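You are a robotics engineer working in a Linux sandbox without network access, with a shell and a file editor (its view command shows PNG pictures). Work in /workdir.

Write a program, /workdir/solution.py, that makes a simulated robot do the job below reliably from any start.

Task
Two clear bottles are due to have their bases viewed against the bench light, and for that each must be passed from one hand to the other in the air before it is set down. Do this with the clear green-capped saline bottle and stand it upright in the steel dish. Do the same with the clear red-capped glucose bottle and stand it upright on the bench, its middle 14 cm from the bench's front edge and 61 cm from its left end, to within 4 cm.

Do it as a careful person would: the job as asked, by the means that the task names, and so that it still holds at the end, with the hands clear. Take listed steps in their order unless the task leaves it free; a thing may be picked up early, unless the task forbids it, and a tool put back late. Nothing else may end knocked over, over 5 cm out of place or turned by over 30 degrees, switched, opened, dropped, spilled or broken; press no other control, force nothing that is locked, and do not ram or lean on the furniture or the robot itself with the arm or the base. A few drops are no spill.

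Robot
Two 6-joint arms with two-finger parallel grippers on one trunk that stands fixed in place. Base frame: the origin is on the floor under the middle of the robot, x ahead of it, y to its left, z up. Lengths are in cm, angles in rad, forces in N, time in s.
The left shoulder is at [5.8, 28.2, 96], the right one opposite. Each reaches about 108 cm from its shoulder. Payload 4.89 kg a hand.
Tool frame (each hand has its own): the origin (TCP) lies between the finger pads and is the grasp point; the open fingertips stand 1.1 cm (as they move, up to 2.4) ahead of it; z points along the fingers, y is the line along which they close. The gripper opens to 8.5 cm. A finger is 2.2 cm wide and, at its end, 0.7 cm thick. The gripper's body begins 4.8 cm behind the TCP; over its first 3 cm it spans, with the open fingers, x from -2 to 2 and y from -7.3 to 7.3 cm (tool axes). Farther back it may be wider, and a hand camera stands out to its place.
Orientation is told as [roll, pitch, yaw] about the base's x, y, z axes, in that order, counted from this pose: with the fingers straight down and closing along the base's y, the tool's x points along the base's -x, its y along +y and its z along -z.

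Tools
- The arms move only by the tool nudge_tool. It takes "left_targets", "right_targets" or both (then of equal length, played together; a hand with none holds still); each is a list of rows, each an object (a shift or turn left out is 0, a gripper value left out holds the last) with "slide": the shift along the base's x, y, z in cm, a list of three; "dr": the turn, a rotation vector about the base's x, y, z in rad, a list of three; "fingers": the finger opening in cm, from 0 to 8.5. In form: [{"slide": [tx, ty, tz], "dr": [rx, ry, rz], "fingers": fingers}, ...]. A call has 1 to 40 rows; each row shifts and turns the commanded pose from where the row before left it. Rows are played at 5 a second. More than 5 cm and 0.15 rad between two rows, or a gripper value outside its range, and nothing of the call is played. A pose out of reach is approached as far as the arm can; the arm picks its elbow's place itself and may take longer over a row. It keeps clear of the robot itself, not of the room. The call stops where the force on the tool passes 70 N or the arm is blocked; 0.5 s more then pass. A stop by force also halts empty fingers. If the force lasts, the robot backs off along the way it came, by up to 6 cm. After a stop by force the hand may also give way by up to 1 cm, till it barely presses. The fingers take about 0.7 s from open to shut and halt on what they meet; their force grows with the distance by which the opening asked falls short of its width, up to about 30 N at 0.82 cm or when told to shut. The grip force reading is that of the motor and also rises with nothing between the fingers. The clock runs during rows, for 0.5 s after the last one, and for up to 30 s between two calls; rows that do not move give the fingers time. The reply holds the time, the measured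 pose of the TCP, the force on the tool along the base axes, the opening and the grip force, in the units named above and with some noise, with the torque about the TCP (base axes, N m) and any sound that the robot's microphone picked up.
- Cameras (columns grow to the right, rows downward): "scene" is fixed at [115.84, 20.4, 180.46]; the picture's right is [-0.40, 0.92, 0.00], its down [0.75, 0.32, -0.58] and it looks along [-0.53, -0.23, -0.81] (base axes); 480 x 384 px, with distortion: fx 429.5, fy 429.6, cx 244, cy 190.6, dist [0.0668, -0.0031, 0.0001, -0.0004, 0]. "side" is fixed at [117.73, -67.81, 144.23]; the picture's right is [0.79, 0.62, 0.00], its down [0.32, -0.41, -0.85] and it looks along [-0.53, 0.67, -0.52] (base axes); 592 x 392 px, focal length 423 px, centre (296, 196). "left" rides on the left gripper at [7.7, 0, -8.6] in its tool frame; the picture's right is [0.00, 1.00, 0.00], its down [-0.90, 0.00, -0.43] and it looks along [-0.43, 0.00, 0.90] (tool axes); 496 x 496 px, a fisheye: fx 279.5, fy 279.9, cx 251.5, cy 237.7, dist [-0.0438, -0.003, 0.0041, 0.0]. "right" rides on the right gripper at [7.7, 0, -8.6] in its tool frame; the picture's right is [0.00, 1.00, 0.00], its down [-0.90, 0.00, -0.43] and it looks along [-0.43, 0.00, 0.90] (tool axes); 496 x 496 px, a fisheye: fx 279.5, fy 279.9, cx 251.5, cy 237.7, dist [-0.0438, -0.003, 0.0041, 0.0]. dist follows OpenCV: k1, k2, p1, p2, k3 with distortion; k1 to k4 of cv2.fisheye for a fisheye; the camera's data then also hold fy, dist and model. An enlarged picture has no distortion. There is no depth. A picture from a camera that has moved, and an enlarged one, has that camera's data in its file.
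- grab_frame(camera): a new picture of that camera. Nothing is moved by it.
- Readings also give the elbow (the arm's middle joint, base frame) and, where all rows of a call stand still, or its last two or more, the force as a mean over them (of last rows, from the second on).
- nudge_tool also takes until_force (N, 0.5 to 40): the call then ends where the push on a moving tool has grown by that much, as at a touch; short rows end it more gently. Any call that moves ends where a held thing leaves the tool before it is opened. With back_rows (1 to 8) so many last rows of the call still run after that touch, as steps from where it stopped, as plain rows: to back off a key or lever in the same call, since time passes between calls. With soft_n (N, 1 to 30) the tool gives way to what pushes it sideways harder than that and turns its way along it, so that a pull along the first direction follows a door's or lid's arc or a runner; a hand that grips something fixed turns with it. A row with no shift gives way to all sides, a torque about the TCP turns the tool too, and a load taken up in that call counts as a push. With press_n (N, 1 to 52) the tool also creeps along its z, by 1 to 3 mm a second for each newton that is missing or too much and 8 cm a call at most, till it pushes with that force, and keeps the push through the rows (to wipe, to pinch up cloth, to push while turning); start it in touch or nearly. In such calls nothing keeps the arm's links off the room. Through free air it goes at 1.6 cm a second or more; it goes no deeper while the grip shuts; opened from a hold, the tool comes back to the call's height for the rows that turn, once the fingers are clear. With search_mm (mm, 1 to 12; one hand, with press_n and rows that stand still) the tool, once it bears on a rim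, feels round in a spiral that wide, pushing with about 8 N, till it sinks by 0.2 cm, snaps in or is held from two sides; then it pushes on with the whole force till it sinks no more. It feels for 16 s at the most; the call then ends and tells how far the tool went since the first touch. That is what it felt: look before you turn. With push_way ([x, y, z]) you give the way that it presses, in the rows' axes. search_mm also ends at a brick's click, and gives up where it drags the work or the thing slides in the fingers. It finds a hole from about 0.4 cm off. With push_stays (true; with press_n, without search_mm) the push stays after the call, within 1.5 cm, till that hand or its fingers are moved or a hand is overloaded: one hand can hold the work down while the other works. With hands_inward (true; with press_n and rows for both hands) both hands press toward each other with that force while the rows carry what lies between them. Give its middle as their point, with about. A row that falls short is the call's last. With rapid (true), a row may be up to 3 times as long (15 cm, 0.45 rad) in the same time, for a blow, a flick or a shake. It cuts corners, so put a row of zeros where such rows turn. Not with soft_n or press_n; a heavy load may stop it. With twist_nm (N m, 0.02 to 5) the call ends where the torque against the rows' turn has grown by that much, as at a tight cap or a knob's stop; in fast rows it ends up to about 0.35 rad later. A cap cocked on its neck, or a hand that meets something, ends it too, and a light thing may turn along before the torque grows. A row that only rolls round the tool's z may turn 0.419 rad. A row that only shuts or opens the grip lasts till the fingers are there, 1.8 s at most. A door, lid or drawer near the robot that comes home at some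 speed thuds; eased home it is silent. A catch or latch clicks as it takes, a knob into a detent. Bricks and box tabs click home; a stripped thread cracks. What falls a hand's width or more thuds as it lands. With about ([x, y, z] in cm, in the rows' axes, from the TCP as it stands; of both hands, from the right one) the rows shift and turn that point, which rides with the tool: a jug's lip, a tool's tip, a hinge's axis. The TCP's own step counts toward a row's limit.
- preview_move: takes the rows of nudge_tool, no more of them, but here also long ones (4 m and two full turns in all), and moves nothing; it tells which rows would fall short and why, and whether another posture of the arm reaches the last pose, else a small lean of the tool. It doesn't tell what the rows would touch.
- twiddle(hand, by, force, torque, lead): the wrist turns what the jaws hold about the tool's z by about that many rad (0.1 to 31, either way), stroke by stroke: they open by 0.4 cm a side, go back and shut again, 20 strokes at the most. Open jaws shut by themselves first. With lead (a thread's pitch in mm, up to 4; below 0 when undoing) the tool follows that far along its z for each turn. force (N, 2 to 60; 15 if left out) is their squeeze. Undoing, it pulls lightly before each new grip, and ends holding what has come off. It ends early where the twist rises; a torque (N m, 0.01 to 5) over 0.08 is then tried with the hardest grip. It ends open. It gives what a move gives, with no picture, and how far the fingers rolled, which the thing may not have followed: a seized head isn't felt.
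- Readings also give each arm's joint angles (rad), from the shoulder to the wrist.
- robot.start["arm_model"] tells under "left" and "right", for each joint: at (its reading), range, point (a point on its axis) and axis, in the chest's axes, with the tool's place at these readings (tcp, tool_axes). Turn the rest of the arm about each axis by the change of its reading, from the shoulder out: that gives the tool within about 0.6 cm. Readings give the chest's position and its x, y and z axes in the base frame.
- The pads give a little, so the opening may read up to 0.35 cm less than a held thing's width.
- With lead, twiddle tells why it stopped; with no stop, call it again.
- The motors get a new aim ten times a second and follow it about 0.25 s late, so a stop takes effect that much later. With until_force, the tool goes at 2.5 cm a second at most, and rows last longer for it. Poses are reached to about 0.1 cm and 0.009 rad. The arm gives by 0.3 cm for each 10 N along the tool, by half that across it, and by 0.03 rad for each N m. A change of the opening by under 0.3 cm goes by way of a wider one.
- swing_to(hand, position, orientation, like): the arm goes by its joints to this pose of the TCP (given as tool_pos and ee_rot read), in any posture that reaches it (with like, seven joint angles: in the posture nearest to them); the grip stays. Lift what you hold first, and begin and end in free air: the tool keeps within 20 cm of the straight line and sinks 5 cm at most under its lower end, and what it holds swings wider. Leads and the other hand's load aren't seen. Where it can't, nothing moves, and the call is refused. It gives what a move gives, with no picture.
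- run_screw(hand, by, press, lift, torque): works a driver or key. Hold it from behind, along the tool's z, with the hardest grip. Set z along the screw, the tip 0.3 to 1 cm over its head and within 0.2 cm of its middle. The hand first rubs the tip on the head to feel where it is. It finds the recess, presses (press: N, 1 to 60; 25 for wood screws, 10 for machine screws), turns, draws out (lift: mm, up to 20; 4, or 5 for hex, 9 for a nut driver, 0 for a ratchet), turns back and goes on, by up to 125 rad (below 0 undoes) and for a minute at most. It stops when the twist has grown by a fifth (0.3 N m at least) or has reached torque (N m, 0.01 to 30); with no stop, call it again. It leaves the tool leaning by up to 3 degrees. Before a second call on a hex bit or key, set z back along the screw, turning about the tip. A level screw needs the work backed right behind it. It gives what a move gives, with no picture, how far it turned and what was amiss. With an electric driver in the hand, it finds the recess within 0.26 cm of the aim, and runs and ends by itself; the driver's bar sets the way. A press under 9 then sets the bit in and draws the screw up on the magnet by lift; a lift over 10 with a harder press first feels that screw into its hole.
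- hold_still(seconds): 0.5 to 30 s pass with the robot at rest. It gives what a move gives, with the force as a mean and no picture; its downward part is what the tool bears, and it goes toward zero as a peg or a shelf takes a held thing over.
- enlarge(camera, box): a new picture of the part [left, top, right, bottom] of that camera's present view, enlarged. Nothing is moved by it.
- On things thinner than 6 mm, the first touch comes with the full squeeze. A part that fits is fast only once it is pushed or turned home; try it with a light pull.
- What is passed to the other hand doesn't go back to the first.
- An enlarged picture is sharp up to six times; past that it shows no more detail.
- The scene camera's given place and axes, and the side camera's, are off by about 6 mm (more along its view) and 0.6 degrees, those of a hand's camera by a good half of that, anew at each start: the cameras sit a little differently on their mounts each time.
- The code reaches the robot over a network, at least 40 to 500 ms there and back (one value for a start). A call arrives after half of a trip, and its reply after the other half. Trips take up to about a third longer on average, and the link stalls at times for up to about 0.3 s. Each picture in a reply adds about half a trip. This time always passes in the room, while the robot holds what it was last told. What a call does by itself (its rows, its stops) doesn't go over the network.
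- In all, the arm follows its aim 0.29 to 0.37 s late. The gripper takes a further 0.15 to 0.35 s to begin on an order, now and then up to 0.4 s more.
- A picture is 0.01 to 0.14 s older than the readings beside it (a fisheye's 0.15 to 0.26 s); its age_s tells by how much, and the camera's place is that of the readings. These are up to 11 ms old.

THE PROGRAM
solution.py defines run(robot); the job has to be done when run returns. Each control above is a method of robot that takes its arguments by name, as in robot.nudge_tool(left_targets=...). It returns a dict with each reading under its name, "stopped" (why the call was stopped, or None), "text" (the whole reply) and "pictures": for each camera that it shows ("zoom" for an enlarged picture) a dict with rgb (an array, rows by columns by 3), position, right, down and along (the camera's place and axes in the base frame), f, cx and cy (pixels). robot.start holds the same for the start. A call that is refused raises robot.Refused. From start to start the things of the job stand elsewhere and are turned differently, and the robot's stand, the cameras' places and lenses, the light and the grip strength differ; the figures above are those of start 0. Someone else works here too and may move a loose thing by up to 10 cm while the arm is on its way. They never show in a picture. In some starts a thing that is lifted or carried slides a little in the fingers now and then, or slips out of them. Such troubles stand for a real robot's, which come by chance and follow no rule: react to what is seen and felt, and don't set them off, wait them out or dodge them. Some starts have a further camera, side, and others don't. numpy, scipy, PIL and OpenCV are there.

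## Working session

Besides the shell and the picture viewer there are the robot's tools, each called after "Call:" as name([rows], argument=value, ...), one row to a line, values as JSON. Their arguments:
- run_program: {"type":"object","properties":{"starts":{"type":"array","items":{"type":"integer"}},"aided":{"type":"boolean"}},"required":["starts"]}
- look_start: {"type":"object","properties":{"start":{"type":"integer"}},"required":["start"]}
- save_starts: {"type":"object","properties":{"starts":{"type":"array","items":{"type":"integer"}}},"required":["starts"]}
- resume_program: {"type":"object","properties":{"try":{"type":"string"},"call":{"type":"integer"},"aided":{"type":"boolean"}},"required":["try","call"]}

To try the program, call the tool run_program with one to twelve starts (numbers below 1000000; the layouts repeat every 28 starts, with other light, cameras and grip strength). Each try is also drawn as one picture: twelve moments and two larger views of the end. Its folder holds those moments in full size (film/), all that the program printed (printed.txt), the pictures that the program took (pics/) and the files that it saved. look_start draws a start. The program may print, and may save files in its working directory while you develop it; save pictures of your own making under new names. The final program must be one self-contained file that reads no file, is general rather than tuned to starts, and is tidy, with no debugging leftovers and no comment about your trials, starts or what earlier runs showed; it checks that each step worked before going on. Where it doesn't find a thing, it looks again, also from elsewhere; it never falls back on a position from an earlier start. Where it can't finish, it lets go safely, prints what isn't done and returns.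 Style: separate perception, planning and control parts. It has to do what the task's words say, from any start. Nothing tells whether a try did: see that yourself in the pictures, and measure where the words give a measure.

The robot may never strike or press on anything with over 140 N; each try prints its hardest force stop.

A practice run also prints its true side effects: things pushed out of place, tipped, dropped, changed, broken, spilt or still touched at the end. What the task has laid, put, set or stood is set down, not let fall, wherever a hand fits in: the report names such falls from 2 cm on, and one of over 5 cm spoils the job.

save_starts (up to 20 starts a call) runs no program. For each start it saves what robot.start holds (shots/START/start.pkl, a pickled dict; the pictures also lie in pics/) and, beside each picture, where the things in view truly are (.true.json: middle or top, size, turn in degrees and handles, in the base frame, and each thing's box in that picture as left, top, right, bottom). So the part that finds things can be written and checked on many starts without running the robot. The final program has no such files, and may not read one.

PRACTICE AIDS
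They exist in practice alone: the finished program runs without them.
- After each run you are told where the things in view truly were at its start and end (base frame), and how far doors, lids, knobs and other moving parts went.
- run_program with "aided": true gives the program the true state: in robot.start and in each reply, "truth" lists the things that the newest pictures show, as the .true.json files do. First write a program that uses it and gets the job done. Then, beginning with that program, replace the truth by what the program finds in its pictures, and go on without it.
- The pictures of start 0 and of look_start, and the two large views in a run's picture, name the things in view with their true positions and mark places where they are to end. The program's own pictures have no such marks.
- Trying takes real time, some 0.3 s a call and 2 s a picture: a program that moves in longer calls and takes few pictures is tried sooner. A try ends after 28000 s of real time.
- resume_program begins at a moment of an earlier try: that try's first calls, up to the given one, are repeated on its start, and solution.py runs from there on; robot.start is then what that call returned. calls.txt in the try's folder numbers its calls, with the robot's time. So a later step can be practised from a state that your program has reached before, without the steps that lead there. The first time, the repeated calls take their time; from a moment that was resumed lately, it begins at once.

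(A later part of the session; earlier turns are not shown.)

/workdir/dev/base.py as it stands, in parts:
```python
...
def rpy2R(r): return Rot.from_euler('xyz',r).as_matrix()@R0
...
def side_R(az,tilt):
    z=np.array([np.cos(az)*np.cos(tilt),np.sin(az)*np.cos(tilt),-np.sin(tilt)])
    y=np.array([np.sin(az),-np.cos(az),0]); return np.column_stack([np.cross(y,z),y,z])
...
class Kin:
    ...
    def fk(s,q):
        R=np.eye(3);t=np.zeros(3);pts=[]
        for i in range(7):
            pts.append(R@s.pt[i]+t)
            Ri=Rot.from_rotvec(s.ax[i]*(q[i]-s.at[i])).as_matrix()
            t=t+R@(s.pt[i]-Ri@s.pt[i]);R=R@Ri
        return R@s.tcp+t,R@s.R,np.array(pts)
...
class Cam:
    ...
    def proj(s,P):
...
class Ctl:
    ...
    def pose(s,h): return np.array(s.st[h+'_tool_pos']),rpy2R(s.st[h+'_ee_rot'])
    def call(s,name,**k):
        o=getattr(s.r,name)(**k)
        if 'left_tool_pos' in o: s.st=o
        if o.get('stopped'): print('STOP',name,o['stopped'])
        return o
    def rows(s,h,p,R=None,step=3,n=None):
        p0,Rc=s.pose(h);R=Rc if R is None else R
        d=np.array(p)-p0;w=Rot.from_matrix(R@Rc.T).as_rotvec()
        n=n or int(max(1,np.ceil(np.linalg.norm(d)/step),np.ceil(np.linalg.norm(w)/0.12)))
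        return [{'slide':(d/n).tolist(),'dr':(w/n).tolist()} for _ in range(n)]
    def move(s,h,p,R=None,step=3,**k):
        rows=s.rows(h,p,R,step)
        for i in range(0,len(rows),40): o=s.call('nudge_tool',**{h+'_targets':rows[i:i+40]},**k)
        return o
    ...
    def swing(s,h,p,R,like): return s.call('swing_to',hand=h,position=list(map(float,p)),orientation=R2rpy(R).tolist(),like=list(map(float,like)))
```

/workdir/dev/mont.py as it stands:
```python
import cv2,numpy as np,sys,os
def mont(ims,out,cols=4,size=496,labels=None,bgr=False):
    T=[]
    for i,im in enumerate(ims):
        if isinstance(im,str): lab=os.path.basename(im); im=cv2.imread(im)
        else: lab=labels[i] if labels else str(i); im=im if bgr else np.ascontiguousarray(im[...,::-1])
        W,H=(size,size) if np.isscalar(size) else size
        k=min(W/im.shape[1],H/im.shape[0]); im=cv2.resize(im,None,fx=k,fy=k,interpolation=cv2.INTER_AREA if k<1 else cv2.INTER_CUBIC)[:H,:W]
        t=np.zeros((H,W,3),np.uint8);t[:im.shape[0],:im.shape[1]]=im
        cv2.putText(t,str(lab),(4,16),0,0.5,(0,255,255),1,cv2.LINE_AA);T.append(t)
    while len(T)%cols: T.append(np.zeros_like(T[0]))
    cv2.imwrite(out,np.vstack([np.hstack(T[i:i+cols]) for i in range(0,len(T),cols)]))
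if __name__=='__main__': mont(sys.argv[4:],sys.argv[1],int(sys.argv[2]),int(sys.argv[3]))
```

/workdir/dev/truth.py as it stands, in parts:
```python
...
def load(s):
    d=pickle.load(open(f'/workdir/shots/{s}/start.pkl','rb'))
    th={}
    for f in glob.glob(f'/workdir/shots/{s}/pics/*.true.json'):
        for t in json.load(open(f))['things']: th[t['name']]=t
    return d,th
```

Call:
run_program(starts=[0], aided=true)

```text
start 0: the program ran to its end; ended at 112 s after 77 calls; force stops 0; side effects: none; picture: runs/005_start0/film.png
truly, at the start (base frame, cm): saline bottle middle [75.5, -4.8, 98.0], turned 142.0 degrees; steel dish middle [79.3, -25.6, 91.0], turned -175.0 degrees; glucose bottle middle [77.6, 15.8, 98.0], turned 180.0 degrees; steel bench top [108.5, 4.5, 90.0], turned -90.0 degrees
truly, at the end (base frame, cm): saline bottle middle [79.4, -25.6, 98.4], turned 25.0 degrees; steel dish middle [79.3, -25.6, 91.0], turned -175.0 degrees; glucose bottle middle [79.3, 33.9, 98.0], turned -61.0 degrees; steel bench top [108.5, 4.5, 90.0], turned -90.0 degrees
truly, parts that move: right bench drawer slides from 0 (shut) to 400 (open) mm: 0 at the start, 0 to 0 on the way, 0 at the end; left bench drawer slides from 0 (shut) to 400 (open) mm: 0 at the start, 0 to 0 on the way, 0 at the end; stop button slides from 0 (shut) to 5 (open) mm: -0 at the start, -0 to -0 on the way, -0 at the end; stirrer plate stir dial turns from 0 (shut) to 180 (open) degrees: 0 at the start, 0 to 0 on the way, 0 at the end
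 F [0.0, -0.3, -0.4] [-0.3, -0.3, -0.8]
STOP nudge_tool stopped in row 16 (right hand): the force on the tool changed by as much as was asked; the commanded pose now lies on the row's line, as far along as the tool got
55.0 down right rel [0.03 0.02 4.27] c [79.4, -25.6, 98.4] tilt 0 w 6.72 F [0.2, 0.0, -0.6] [-0.1, -0.4, 0.3]
59.3 end right rel [11.55 -1.49  1.18] c [79.4, -25.6, 98.4] tilt 0 w 8.53 F [-0.1, 0.3, 0.6] [0.1, -0.3, -0.1]
65.4 pre right rel [15.12  5.22 -5.09] c [77.6, 15.8, 98.0] tilt 0 w 8.53 F [-0.5, 0.3, -0.7] [0.0, -0.1, -0.1]
67.2 pre2 right rel [ 7.43  2.81 -1.01] c [77.6, 15.8, 98.0] tilt 0 w 8.53 F [0.2, -0.7, 0.4] [-0.3, -0.2, -0.4]
71.8 grip right rel [ 0.1   0.06 -0.29] c [77.6, 15.8, 98.0] tilt 0 w 6.67 F [0.1, 0.6, -0.1] [1.1, 0.2, -0.2]
74.1 lift right rel [ 0.12  0.03 -0.29] c [77.8, 15.9, 107.0] tilt 1 w 6.67 F [-0.6, 0.0, -0.2] [0.2, -0.8, -3.7]
76.9 at right rel [ 0.01  0.11 -0.29] c [78.0, 9.5, 107.0] tilt 0 w 6.67 F [-0.1, 0.1, -0.1] [0.3, -0.1, -3.8]
80.2 rpre left rel [  4.88 -13.17  -0.05] c [78.0, 9.5, 107.0] tilt 0 w 8.51 F [-0.2, -0.8, 0.2] [-0.5, -0.4, -4.2]
80.2 at2 right rel [ 0.    0.12 -0.3 ] c [78.0, 9.5, 107.0] tilt 0 w 6.67 F [-0.2, -0.8, 0.2] [-0.5, -0.4, -4.2]
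81.9 rpre2 left rel [ 3.02 -8.35  4.15] c [78.0, 9.5, 107.0] tilt 0 w 8.51 F [-0.5, -1.3, -0.6] [0.0, -0.4, -3.4]
86.4 rin left rel [-0.02 -0.14  4.05] c [78.0, 9.5, 107.0] tilt 0 w 8.51 F [0.8, -0.6, -0.4] [0.2, -0.2, -3.8]
[-0.047, 0.84, 0.0, 0.93, -0.532, -0.398, -0.695] [0.248, 1.026, 0.0, 0.391, -0.731, -0.679, -0.471]
89.2 both left rel [ 0.02 -0.16  4.02] c [78.0, 9.5, 107.0] tilt 0 w 6.71 F [-1.8, 0.5, -0.9] [1.3, -0.1, -4.5]
91.3 rel left rel [ 0.1  -0.13  4.  ] c [78.1, 9.5, 106.9] tilt 0 w 6.71 F [-0.2, 0.9, -0.7] [0.4, 0.0, 0.4]
93.6 ret left rel [ 0.1  -0.11  4.  ] c [78.1, 9.5, 106.9] tilt 0 w 6.71 F [0.3, 0.1, 0.1] [0.4, -0.8, 0.3]
96.8 ghome left rel [ 0.1  -0.13  4.01] c [78.1, 9.5, 106.9] tilt 0 w 6.71 F [0.4, 0.5, -0.1] [-0.6, 0.1, 0.3]
100.7 over left rel [0.2  0.   4.05] c [79.2, 34.0, 103.0] tilt 0 w 6.71 F [-0.1, 0.2, -0.2] [0.2, 0.1, 0.4]
STOP nudge_tool stopped in row 15 (left hand): the force on the tool changed by as much as was asked; the commanded pose now lies on the row's line, as far along as the tool got
104.7 down left rel [0.21 0.   4.02] c [79.3, 33.9, 98.0] tilt 0 w 6.71 F [-0.9, 0.5, 0.1] [0.1, 0.7, -0.1]
109.2 end left rel [11.95 -0.04  0.9 ] c [79.3, 33.9, 98.0] tilt 0 w 8.52 F [1.3, 0.1, 0.3] [0.0, 0.5, 0.7]
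```

```bash
cd /workdir; head -18 runs/005_start0/printed.txt | cut -c1-200; cd runs/005_start0/pics; python3 ../../../dev/mont.py /workdir/pics/a.png 4 496 $(ls *zoom.png) $(ls *right.png | sed -n '2,8p') $(ls *left.png | sed -n '4,6p')
```

```text
14.0 pre left rel [15.1  -5.36 -4.98] c [75.5, -4.8, 98.0] tilt 0 w 8.51 F [-0.9, 0.1, 0.1] [-0.4, -0.3, -1.0]
15.7 pre2 left rel [ 7.42 -2.77 -0.92] c [75.5, -4.8, 98.0] tilt 0 w 8.51 F [-0.5, 0.2, 0.1] [-0.4, 0.1, 0.0]
20.2 grip left rel [ 0.02 -0.01 -0.44] c [75.5, -4.8, 98.0] tilt 0 w 6.72 F [0.2, 0.6, 0.5] [-0.1, -0.9, -0.7]
22.4 lift left rel [ 0.02  0.02 -0.45] c [75.5, -4.7, 106.8] tilt 0 w 6.72 F [0.1, 0.1, -5.4] [-0.1, -0.4, 0.4]
24.7 at left rel [ 0.02  0.   -0.52] c [78.1, -7.5, 106.8] tilt 0 w 6.72 F [0.7, -0.3, -5.1] [-0.3, -0.2, 0.6]
STOP nudge_tool stopped in row 9 (right hand): the arm was blocked; the commanded pose is now the measured one
27.2 rpre right rel [12.21 14.23 -2.89] c [78.1, -7.5, 106.8] tilt 0 w 8.52 F [0.4, -0.5, -4.5] [-0.4, -0.4, 0.4]
27.2 at2 left rel [ 0.05 -0.01 -0.48] c [78.1, -7.5, 106.8] tilt 0 w 6.72 F [0.4, -0.5, -4.5] [-0.4, -0.4, 0.4]
STOP nudge_tool stopped in row 2 (right hand): the arm was blocked (forearm on something outside); the commanded pose is now the measured one
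28.5 rpre2 right rel [12.05 13.89 -2.81] c [78.1, -7.5, 106.8] tilt 0 w 8.52 F [0.3, 0.9, -4.1] [-0.4, -0.3, 0.3]
37.2 rin right rel [0.   0.08 4.27] c [78.1, -7.5, 106.8] tilt 0 w 8.52 F [0.7, -0.4, -4.5] [-1.1, 0.3, 0.4]
[0.279, 0.794, 0.0, 0.806, -0.408, -0.937, -0.269] [-0.023, 0.937, 0.0, 0.777, -0.693, -0.356, -0.805]
40.0 both right rel [0.   0.1  4.28] c [78.1, -7.5, 106.8] tilt 0 w 6.72 F [2.2, -0.4, -4.8] [-1.4, -0.1, 1.5]
42.1 rel right rel [0.06 0.09 4.31] c [78.2, -7.5, 106.8] tilt 0 w 6.72 F [0.3, 0.6, 0.4] [-1.0, 0.5, 0.2]
44.2 ret right rel [0.06 0.08 4.32] c [78.2, -7.5, 106.8] tilt 0 w 6.72 F [0.2, -0.8, 0.0] [-0.1, 0.6, -1.2]
47.2 ghome right rel [0.06 0.08 4.32] c [78.2, -7.5, 106.8] tilt 0 w 6.72 F [0.0, 0.1, 0.3] [0.7, -0.2, 0.4]
50.8 over right rel [0.07 0.01 4.32] c [79.4, -25.6, 103.7] tilt 0 w 6.72 F [0.0, -0.3, -0.4] [-0.3, -0.3, -0.8]
STOP nudge_tool stopped in row 16 (right hand): the force on the tool changed by as much as was asked; the commanded pose now lies on the row's line, as far along as the tool got
```

View /workdir/pics/a.png

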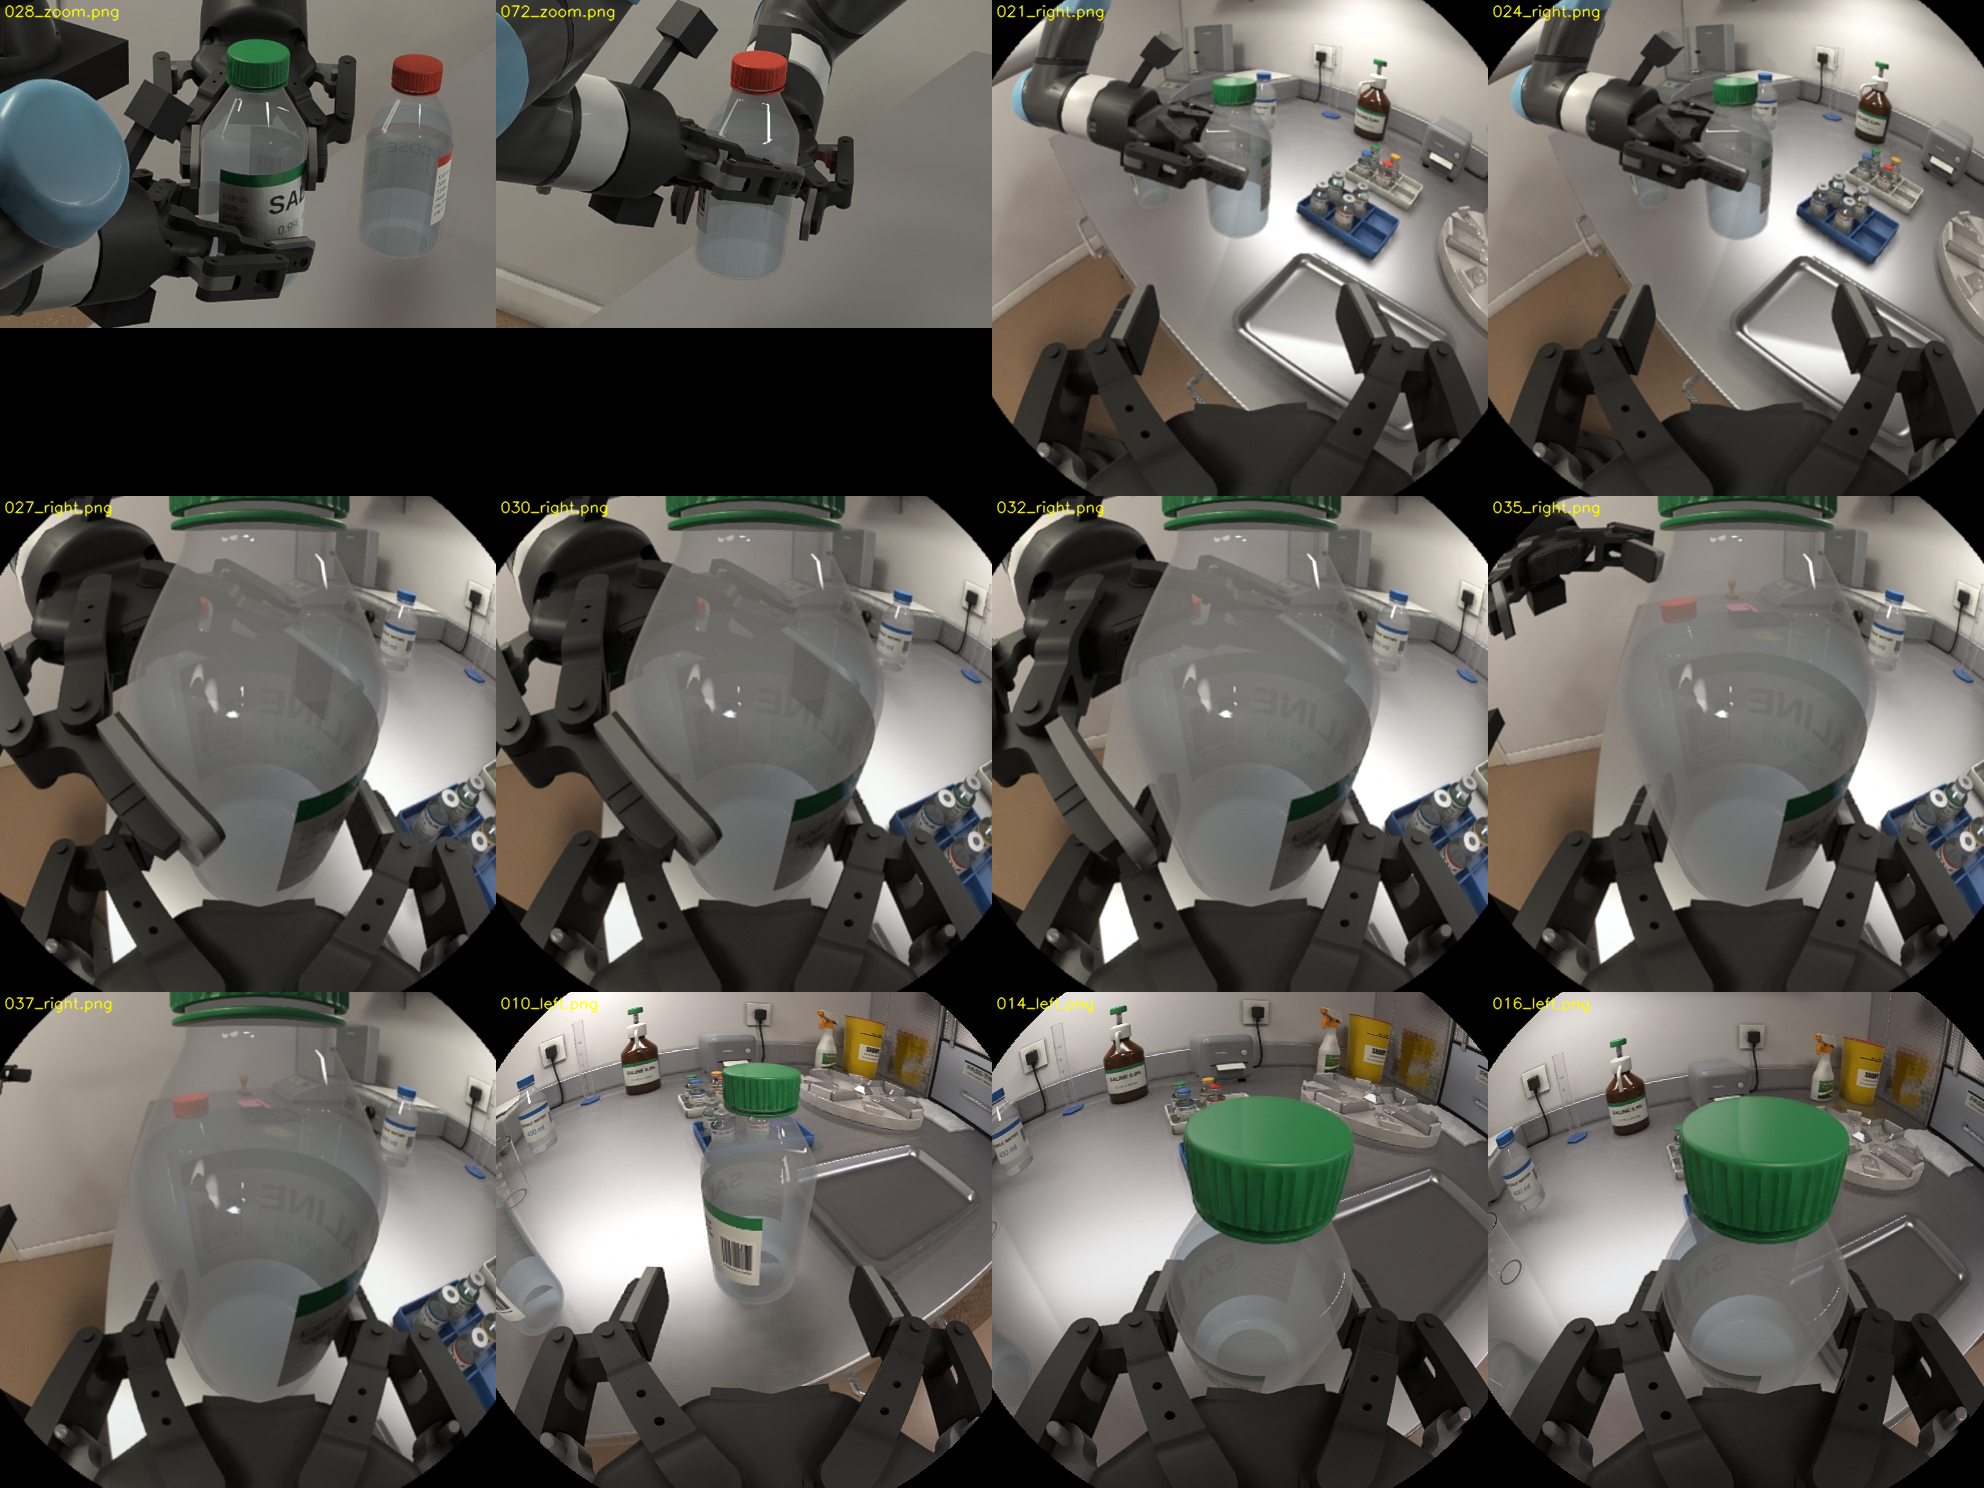

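```bash
cd /workdir/dev; python3 -c "
from base import *; from truth import *; from mont import mont
import pickle
np.set_printoptions(precision=2,suppress=True)
P=pickle.load(open('../runs/005_start0/pics.pkl','rb'))
d,th=load(0);K=Kin(d['arm_model']['right'])
for k in ('sal_rpre_right','sal_rin_right','sal_over_right'):
    q=P[k][2]['right_joint angles'];print(q,K.fk(q)[0],P[k][2]['right_tool_pos']);print(K.fk(q)[2])
def rect(c,o,ex,ey,w,h,res):
    u,v=np.meshgrid(np.arange(0,w,res),np.arange(0,h,res))
    uv=c.proj(np.array(o)+u[...,None]*np.array(ex)+v[...,None]*np.array(ey)).astype(np.float32)
    return cv2.remap(c.rgb,uv[...,0],uv[...,1],cv2.INTER_LINEAR)
# left gripper seen from right camera, in the left tool's xz plane
import json
c=json.load(open('../runs/005_start0/pics/072_zoom.json'));c['rgb']=cv2.imread('../runs/005_start0/pics/072_zoom.png')[...,::-1].copy();c=Cam(c)
st=P['glu_rin_left'][2];p=np.array(st['right_tool_pos']);R=rpy2R(st['right_ee_rot']);print((c.p-p)@R)
a=rect(c,p+R@[12,0,-22],R[:,2],-R[:,0],26,22,1/30);a=np.clip(a*1.8,0,255).astype(np.uint8)
def grid(a,z0):
  for i in range(0,40,2):
    cv2.line(a,(i*30,0),(i*30,900),(90,90,0),1);cv2.putText(a,str(i+z0),(i*30,12),0,.4,(255,255,0));cv2.line(a,(0,i*30),(1200,i*30),(90,90,0),1);cv2.putText(a,str(12-i),(0,i*30),0,.4,(255,255,0))
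grid(a,-22)
d,th=load(2);c=Cam(d['pictures']['side']);p=np.array(d['left_tool_pos']);R=rpy2R(d['left_ee_rot']);print((c.p-p)@R)
b=rect(c,p+R@[12,0,-22],R[:,2],-R[:,0],26,22,1/30);b=np.clip(b*1.8,0,255).astype(np.uint8);grid(b,-22)
mont([a,b],'../pics/a.png',2,(780,660))
"
```

```text
[-0.227, 0.25, 0.0, 1.614, -0.311, -0.614, -0.496] [ 65.92 -21.78 109.69] [65.89, -21.73, 109.69]
[[  6.   -42.    96.  ]
 [  9.11 -28.55  96.  ]
 [  9.11 -28.55  96.  ]
 [ 16.4  -43.69 137.17]
 [ 52.97 -52.13 125.84]
 [ 55.83 -39.76 125.85]
 [ 56.75 -31.58 114.34]]
[-0.023, 0.937, 0.0, 0.777, -0.693, -0.356, -0.805] [ 78.08  -7.56 102.61] [78.1, -7.58, 102.53]
[[  6.   -42.    96.  ]
 [  6.32 -28.2   96.  ]
 [  6.32 -28.2   96.  ]
 [ 40.25 -42.09 121.17]
 [ 79.04 -42.97 115.57]
 [ 79.34 -30.28 115.57]
 [ 74.46 -20.79 106.28]]
[0.115, 0.489, 0.0, 1.567, 0.22, -1.801, 0.063] [ 79.36 -25.58  99.4 ] [79.33, -25.61, 99.38]
[[  6.   -42.    96.  ]
 [  4.42 -28.29  96.  ]
 [  4.42 -28.29  96.  ]
 [ 25.75 -39.01 133.51]
 [ 60.2  -35.03 115.23]
 [ 58.74 -22.42 115.24]
 [ 65.73 -23.9  103.03]]
[ 14.27  63.56 -68.28]
[-19.5   58.77 -23.77]
```

View /workdir/pics/a.png

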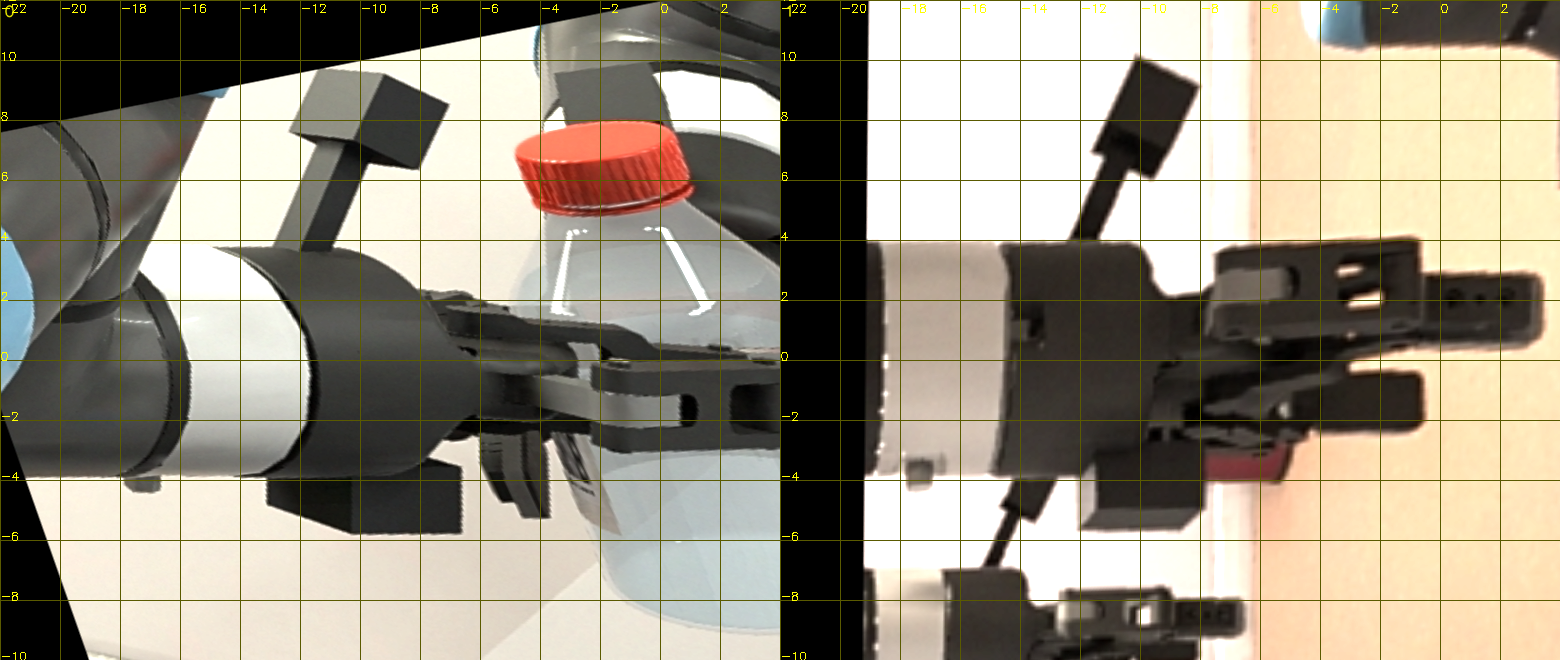

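```bash
cd /workdir/dev; cat > gm.py <<'E'
from base import *
from scipy.spatial import cKDTree
def box(lo,hi,s=0.3):
    g=np.meshgrid(*[np.linspace(a,b,max(2,int((b-a)/s)+1)) for a,b in zip(lo,hi)]);return np.stack(g,-1).reshape(-1,3)
def bar(a,b,r,hx):
    P=[]
    for t in np.linspace(0,1,20):
        c=np.array(a)*(1-t)+np.array(b)*t
        for an in np.linspace(0,6.28,8,endpoint=False):
            for x in np.linspace(-hx,hx,7): P.append([x,c[0]+r*np.cos(an),c[1]+r*np.sin(an)])
    return np.array(P)
def grip(w):
    y=5.08-(8.5-w)/2;z=-7.75+np.sqrt(5.715**2-(y-1.32)**2);dy,dz=y-5.08,z+3.45
    F=np.vstack([box([-1.1,4.27+dy,-2.65+dz],[1.1,5.07+dy,1.1+dz]),bar((1.32,-7.75),(y,z),0.55,1.95),bar((6.21,-8.7),(6.82+dy,-4+dz),.55,1.35),bar((y,z),(6.82+dy,-4+dz),.55,1.35),bar((5.2+dy,-1.5+dz),(y+.6,z),.6,1.1)])
    B=box([-3.8,-3.8,-22],[3.8,3.8,-9],.5);B=B[np.hypot(B[:,0],B[:,1])<3.9]
    return np.vstack([F,F*[1,-1,1],B,box([-2,-3.7,-9],[2,3.7,-6.8]),box([-5.4,-2.5,-11.6],[-3,2.5,-8.2],.5),box([6.3,-1.6,-11.5],[9.8,1.6,-7.8],.5)])
if __name__=='__main__':
  G={w:grip(w) for w in (6.8,8.5)}
  for daz in (90,100,110,120,130,150):
    out=[]
    for th,tl in ((20,15),(20,20),(30,15),(30,20),(35,20),(40,20),(30,10)):
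        m=9
        for wh,wl,back in ((6.8,8.5,0),(6.8,8.5,2),(6.8,8.5,4),(6.8,6.8,0),(8.5,6.8,0)):
            A=G[wh]@side_R(0,np.radians(th)).T+[0,0,4.3];a=np.radians(daz)
            B=G[wl]@side_R(a,np.radians(tl)).T-back*np.array([np.cos(a),np.sin(a),0])
            m=min(m,cKDTree(A).query(B)[0].min())
        out.append(f'{th}/{tl}:{m:.2f}')
    print(daz,out)
E
python3 gm.py
```

```text
90 ['20/15:0.06', '20/20:0.02', '30/15:0.35', '30/20:0.02', '35/20:0.04', '40/20:0.09', '30/10:0.71']
100 ['20/15:0.20', '20/20:0.03', '30/15:0.32', '30/20:0.04', '35/20:0.05', '40/20:0.10', '30/10:0.75']
110 ['20/15:0.09', '20/20:0.03', '30/15:0.05', '30/20:0.03', '35/20:0.07', '40/20:0.07', '30/10:0.43']
120 ['20/15:0.06', '20/20:0.04', '30/15:0.06', '30/20:0.03', '35/20:0.05', '40/20:0.07', '30/10:0.13']
130 ['20/15:0.09', '20/20:0.03', '30/15:0.06', '30/20:0.05', '35/20:0.04', '40/20:0.09', '30/10:0.13']
150 ['20/15:0.07', '20/20:0.06', '30/15:0.11', '30/20:0.05', '35/20:0.05', '40/20:0.05', '30/10:0.17']
```

```bash
cd /workdir/dev; python3 -c "
from gm import *
np.set_printoptions(precision=1,suppress=True)
G={w:grip(w) for w in (6.8,8.5)}
for daz,dh in ((90,4.3),(110,4.3),(130,4.3),(150,4.3),(180,4.3),(90,5.3),(110,5.3),(130,5.3)):
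  for th,tl in ((20,15),(30,15),(30,5)):
    o=[]
    for wh,wl in ((6.8,8.5),(6.8,6.8),(8.5,6.8)):
        A=G[wh]@side_R(0,np.radians(th)).T+[0,0,dh];a=np.radians(daz)
        B=G[wl]@side_R(a,np.radians(tl)).T
        d,i=cKDTree(A).query(B);j=d.argmin();o.append(f'{d[j]:.2f} {G[wh][i[j]]} {G[wl][j]}')
    print(daz,dh,th,tl,' | '.join(o))
"
```

```text
90 4.3 20 15 0.08 [-1.9  4.6 -2.4] [ 1.9 -2.9 -5.3] | 0.06 [-1.9  4.6 -2.4] [ 1.9 -2.9 -5.3] | 0.15 [-1.1  5.6 -1.2] [ 1.9 -1.5 -6.5]
90 4.3 30 15 0.58 [-1.9  4.2 -2.3] [ 1.9 -2.9 -5.1] | 0.56 [-1.9  4.6 -2.4] [ 1.9 -3.  -5.5] | 0.35 [-1.1  5.6 -1.1] [ 1.9 -1.5 -6.5]
90 4.3 30 5 0.92 [ 1.4  6.4 -3. ] [ 6.3 -1.6 -7.8] | 0.92 [ 1.4  6.4 -3. ] [ 6.3 -1.6 -7.8] | 0.84 [ 1.4  6.8 -3.4] [ 6.8 -1.6 -7.8]
110 4.3 20 15 0.40 [-1.9  4.6 -2.4] [ 1.9 -4.5 -4.1] | 0.28 [-1.1  4.8 -0.5] [ 1.9 -2.5 -4.9] | 0.09 [-1.1  5.1 -0.1] [ 1.9 -2.2 -5.3]
110 4.3 30 15 0.58 [-1.1  4.8 -0.6] [ 1.9 -2.9 -5.1] | 0.43 [-1.1  4.8 -0.5] [ 1.9 -2.5 -4.9] | 0.05 [-1.1  5.1  0.2] [ 1.9 -2.2 -5.3]
110 4.3 30 5 1.44 [-1.1  4.8 -0.5] [ 1.9 -3.1 -4.9] | 1.25 [-1.1  4.8 -0.5] [ 1.9 -2.6 -4.5] | 0.83 [-1.1  5.1  0.8] [ 1.9 -2.2 -5.3]
130 4.3 20 15 0.59 [-1.1  4.8 -0.5] [ 1.9 -3.9 -4. ] | 0.33 [-1.1  4.2  0.5] [ 1.9 -2.9 -4. ] | 0.09 [-0.8  4.7  1.1] [ 1.9 -2.5 -4.8]
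130 4.3 30 15 0.73 [-1.1  4.8 -0.5] [ 1.9 -3.9 -4. ] | 0.31 [-1.1  4.2  0.5] [ 1.9 -2.9 -4. ] | 0.06 [-0.8  4.7  1.1] [ 1.9 -2.6 -4.6]
130 4.3 30 5 1.39 [-1.1  4.2  1.4] [ 1.9 -3.1 -4.9] | 0.77 [-1.1  4.2  1.4] [ 1.9 -2.8 -4.3] | 0.48 [-1.1  5.1  1.1] [ 1.9 -3.  -4.4]
150 4.3 20 15 0.71 [-0.8  4.2  1.7] [ 1.9 -3.5 -4.4] | 0.07 [-1.1  4.2  1.4] [ 1.9 -3.2 -3.6] | 0.12 [-1.1  5.1  1.1] [ 1.9 -4.1 -3.6]
150 4.3 30 15 0.74 [-0.5  4.2  1.7] [ 1.9 -3.5 -4.4] | 0.11 [-0.8  4.2  1.7] [ 1.9 -3.1 -3.7] | 0.11 [-1.1  4.7  1.1] [ 1.9 -3.8 -3.2]
150 4.3 30 5 1.13 [-1.1  4.2  1.7] [ 1.9 -4.1 -3.7] | 0.35 [-1.1  4.2  1.7] [ 1.9 -3.4 -3.2] | 0.59 [-1.1  5.1  1.1] [ 1.9 -4.2 -3.2]
180 4.3 20 15 1.18 [-1.1  4.2  1.7] [ 1.1 -4.3 -2. ] | 0.50 [-1.1  4.2  1.7] [ 1.9 -4.2 -2.3] | 1.12 [-1.1  4.3  1.1] [ 1.9 -4.2 -2.3]
180 4.3 30 15 1.07 [-1.1 -4.2  1.7] [ 1.1  4.3 -1.4] | 0.67 [-0.8  4.2  1.7] [ 1.9 -4.2 -2.3] | 1.28 [-0.8  4.3  1.1] [ 1.9 -4.2 -2.3]
180 4.3 30 5 1.30 [-1.1 -4.2  1.7] [ 1.1  4.3 -1.1] | 1.18 [-0.8  4.2  1.7] [ 1.9 -4.2 -2.3] | 1.66 [-1.1  4.3  1.1] [ 1.1 -4.2 -0.8]
90 5.3 20 15 0.81 [ 1.4  5.8 -2.8] [ 6.3 -1.6 -7.8] | 0.81 [ 1.4  5.8 -2.8] [ 6.3 -1.6 -7.8] | 0.75 [ 1.9  5.5 -3.1] [ 6.3 -1.6 -7.8]
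90 5.3 30 15 0.28 [ 1.4  5.9 -2.8] [ 6.3 -1.6 -7.8] | 0.28 [ 1.4  5.9 -2.8] [ 6.3 -1.6 -7.8] | 0.32 [ 1.9  5.5 -3.1] [ 6.8 -1.6 -7.8]
90 5.3 30 5 0.84 [ 1.4  6.4 -3. ] [ 7.3 -1.6 -7.8] | 0.84 [ 1.4  6.4 -3. ] [ 7.3 -1.6 -7.8] | 0.80 [ 1.4  6.8 -3.4] [ 7.8 -1.6 -7.8]
110 5.3 20 15 1.28 [-1.1  4.8 -0.5] [ 1.9 -2.7 -5.3] | 1.24 [-1.1  4.8 -0.5] [ 1.9 -2.3 -5.2] | 0.78 [-1.1  5.1  0.8] [ 1.9 -1.7 -6.1]
110 5.3 30 15 1.41 [-1.1  4.8 -0.5] [ 1.9 -2.7 -5.3] | 1.24 [-1.1  4.2  0.8] [ 1.9 -2.2 -5.3] | 0.66 [-1.1  5.1  1.1] [ 1.9 -1.7 -6.1]
110 5.3 30 5 2.34 [-1.1  4.8 -0.5] [ 1.9 -3.1 -4.9] | 2.02 [-1.1  4.2  1.1] [ 1.9 -2.3 -5. ] | 1.58 [-1.1  5.1  1.1] [ 1.9 -2.  -5.5]
130 5.3 20 15 1.17 [-1.1  4.2  1.7] [ 1.9 -2.5 -5.5] | 0.80 [-1.1  4.2  1.7] [ 1.9 -2.3 -5. ] | 0.70 [-1.1  5.1  1.1] [ 1.9 -2.8 -5. ]
130 5.3 30 15 1.10 [-1.1  4.2  1.7] [ 1.9 -2.7 -5.3] | 0.66 [-1.1  4.2  1.7] [ 1.9 -2.5 -4.8] | 0.66 [-1.1  5.1  1.1] [ 1.9 -3.1 -5. ]
130 5.3 30 5 1.79 [-1.1  4.2  1.7] [ 1.9 -2.9 -5.1] | 1.40 [-1.1  4.2  1.7] [ 1.9 -2.6 -4.5] | 1.47 [-1.1  5.1  1.1] [ 1.9 -3.  -4.4]
```

```bash
cd /workdir; cat > dev/e3.py <<'E'
import pickle
np.set_printoptions(precision=2,suppress=True)
rad=np.radians
def run(robot):
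    C=Ctl(robot);pics={}
    SG={'left':1,'right':-1}
    def look(cam='scene',name=None):
        o=robot.grab_frame(camera=cam);T={t['name']:t for t in o['truth']}
        pics[name or len(pics)]=(o['pictures'][cam],o['truth'],{k:v for k,v in C.st.items() if k not in('pictures','text')})
        return T
    def rel(h,nm,tag,pic=False):
        T=look(h,f'{nm[:3]}_{tag}_{h}') if pic else {t['name']:t for t in C.st['truth']}
        if nm not in T: T=look()
        t=T[nm];p,R=C.pose(h)
        print(f"{C.st['time']:.1f} {tag} {h[0]}",np.array(t['centre'])-p,t['centre'],'t',t['tilt'],'w',C.st[h+'_gripper_width'],'Fz',C.st['left_contact_force'][2],C.st['right_contact_force'][2])
        return np.array(t['centre'])
    def mv(*a,**k):
        o=C.move(*a,**k)
        for l in o['text'].split('\n'):
            if 'reach' in l or 'sound' in l or 'hear' in l or 'short' in l: print('  >>',l[:300])
    T={t['name']:t for t in robot.start['truth']}
    bench=T['steel bench']['top'];front=bench[0]-43.5;left=bench[1]+90.5
    home=lambda h:(np.array([50,22*SG[h],112.]),side_R(0,rad(25)))
    o=robot.nudge_tool(left_targets=C.rows('left',[50,36,122],n=8),right_targets=C.rows('right',[46,-14,118],n=8));C.st=o
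    C.swing('right',*home('right'),[0.3,-0.11,0,1.87,-0.09,-1.86,0.08])
    C.swing('left',*home('left'),[0.3,-0.11,0,1.87,-0.09,-1.86,0.08])
    try:
      for nm,g,r,hg,hr,tg,tr in (('saline bottle','left','right',-1.5,7.1,15,25),('glucose bottle','right','left',7.1,-1.5,25,15)):
        T=look(g);b=np.array(T[nm]['centre']);az=rad(-20*SG[g]);R=side_R(az,rad(tg));u=np.array([np.cos(az),np.sin(az),0])
        mv(g,b-u*16+[0,0,max(5,hg)],R);b=rel(g,nm,'pre',1);mv(g,b-u*8+[0,0,hg+1],R);b=rel(g,nm,'pre2')
        mv(g,b+[0,0,hg],R,step=1.5);C.grip(g,0,2);rel(g,nm,'grip')
        mv(g,b+[0,0,hg+9],R,step=1.5);b=rel(g,nm,'lift',1)
        if b[2]<102: return
        H=np.array([front+12,bench[1]-10 if g=='left' else bench[1]+5,107+hg])
        ag,ar=(rad(-45),rad(50)) if g=='left' else (rad(50),rad(-60))
        mv(g,H,side_R(ag,rad(tg)),step=2);b=rel(g,nm,'at')
        if b[2]<102: return
        R=side_R(ar,rad(tr));u=np.array([np.cos(ar),np.sin(ar),0])
        mv(r,b-u*11+[0,0,hr],R);b=rel(r,nm,'rpre',1)
        if b[2]<102: return
        mv(r,b+[0,0,hr],R,step=1.2,until_force=6);rel(r,nm,'rin',1)
        C.grip(r,0,2);rel(r,nm,'both')
        C.grip(g,8.5,4);rel(r,nm,'rel')
        p,Rg=C.pose(g);mv(g,p-Rg[:,2]*12,Rg,step=2);rel(r,nm,'ret')
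        mv(g,*home(g));b=rel(r,nm,'ghome');off=C.pose(r)[0]-b
        if b[2]<102: return
        T=look()
        if r=='right':
            goal=np.array(T['steel dish']['centre'][:2]+[98.4]);az=rad(np.interp(goal[1],[-50,-20],[-45,0]))
        else: goal=np.array([front+14,left-61,98.]);az=0
        R=side_R(az,rad(tr));mv(r,goal+[0,0,off[2]+5],R,step=2);b=rel(r,nm,'over')
        mv(r,goal+[0,0,off[2]-1],R,step=0.4,until_force=5);rel(r,nm,'down')
        C.grip(r,8.5,4);p,_=C.pose(r);mv(r,p-R[:,2]*12,R,step=2);rel(r,nm,'end');mv(r,*home(r))
    finally:
      C.call('hold_still',seconds=2);print(C.st['truth'])
      pickle.dump(pics,open('pics.pkl','wb'))
E
cat dev/base.py dev/e3.py > solution.py
```

```text
(no output)
```

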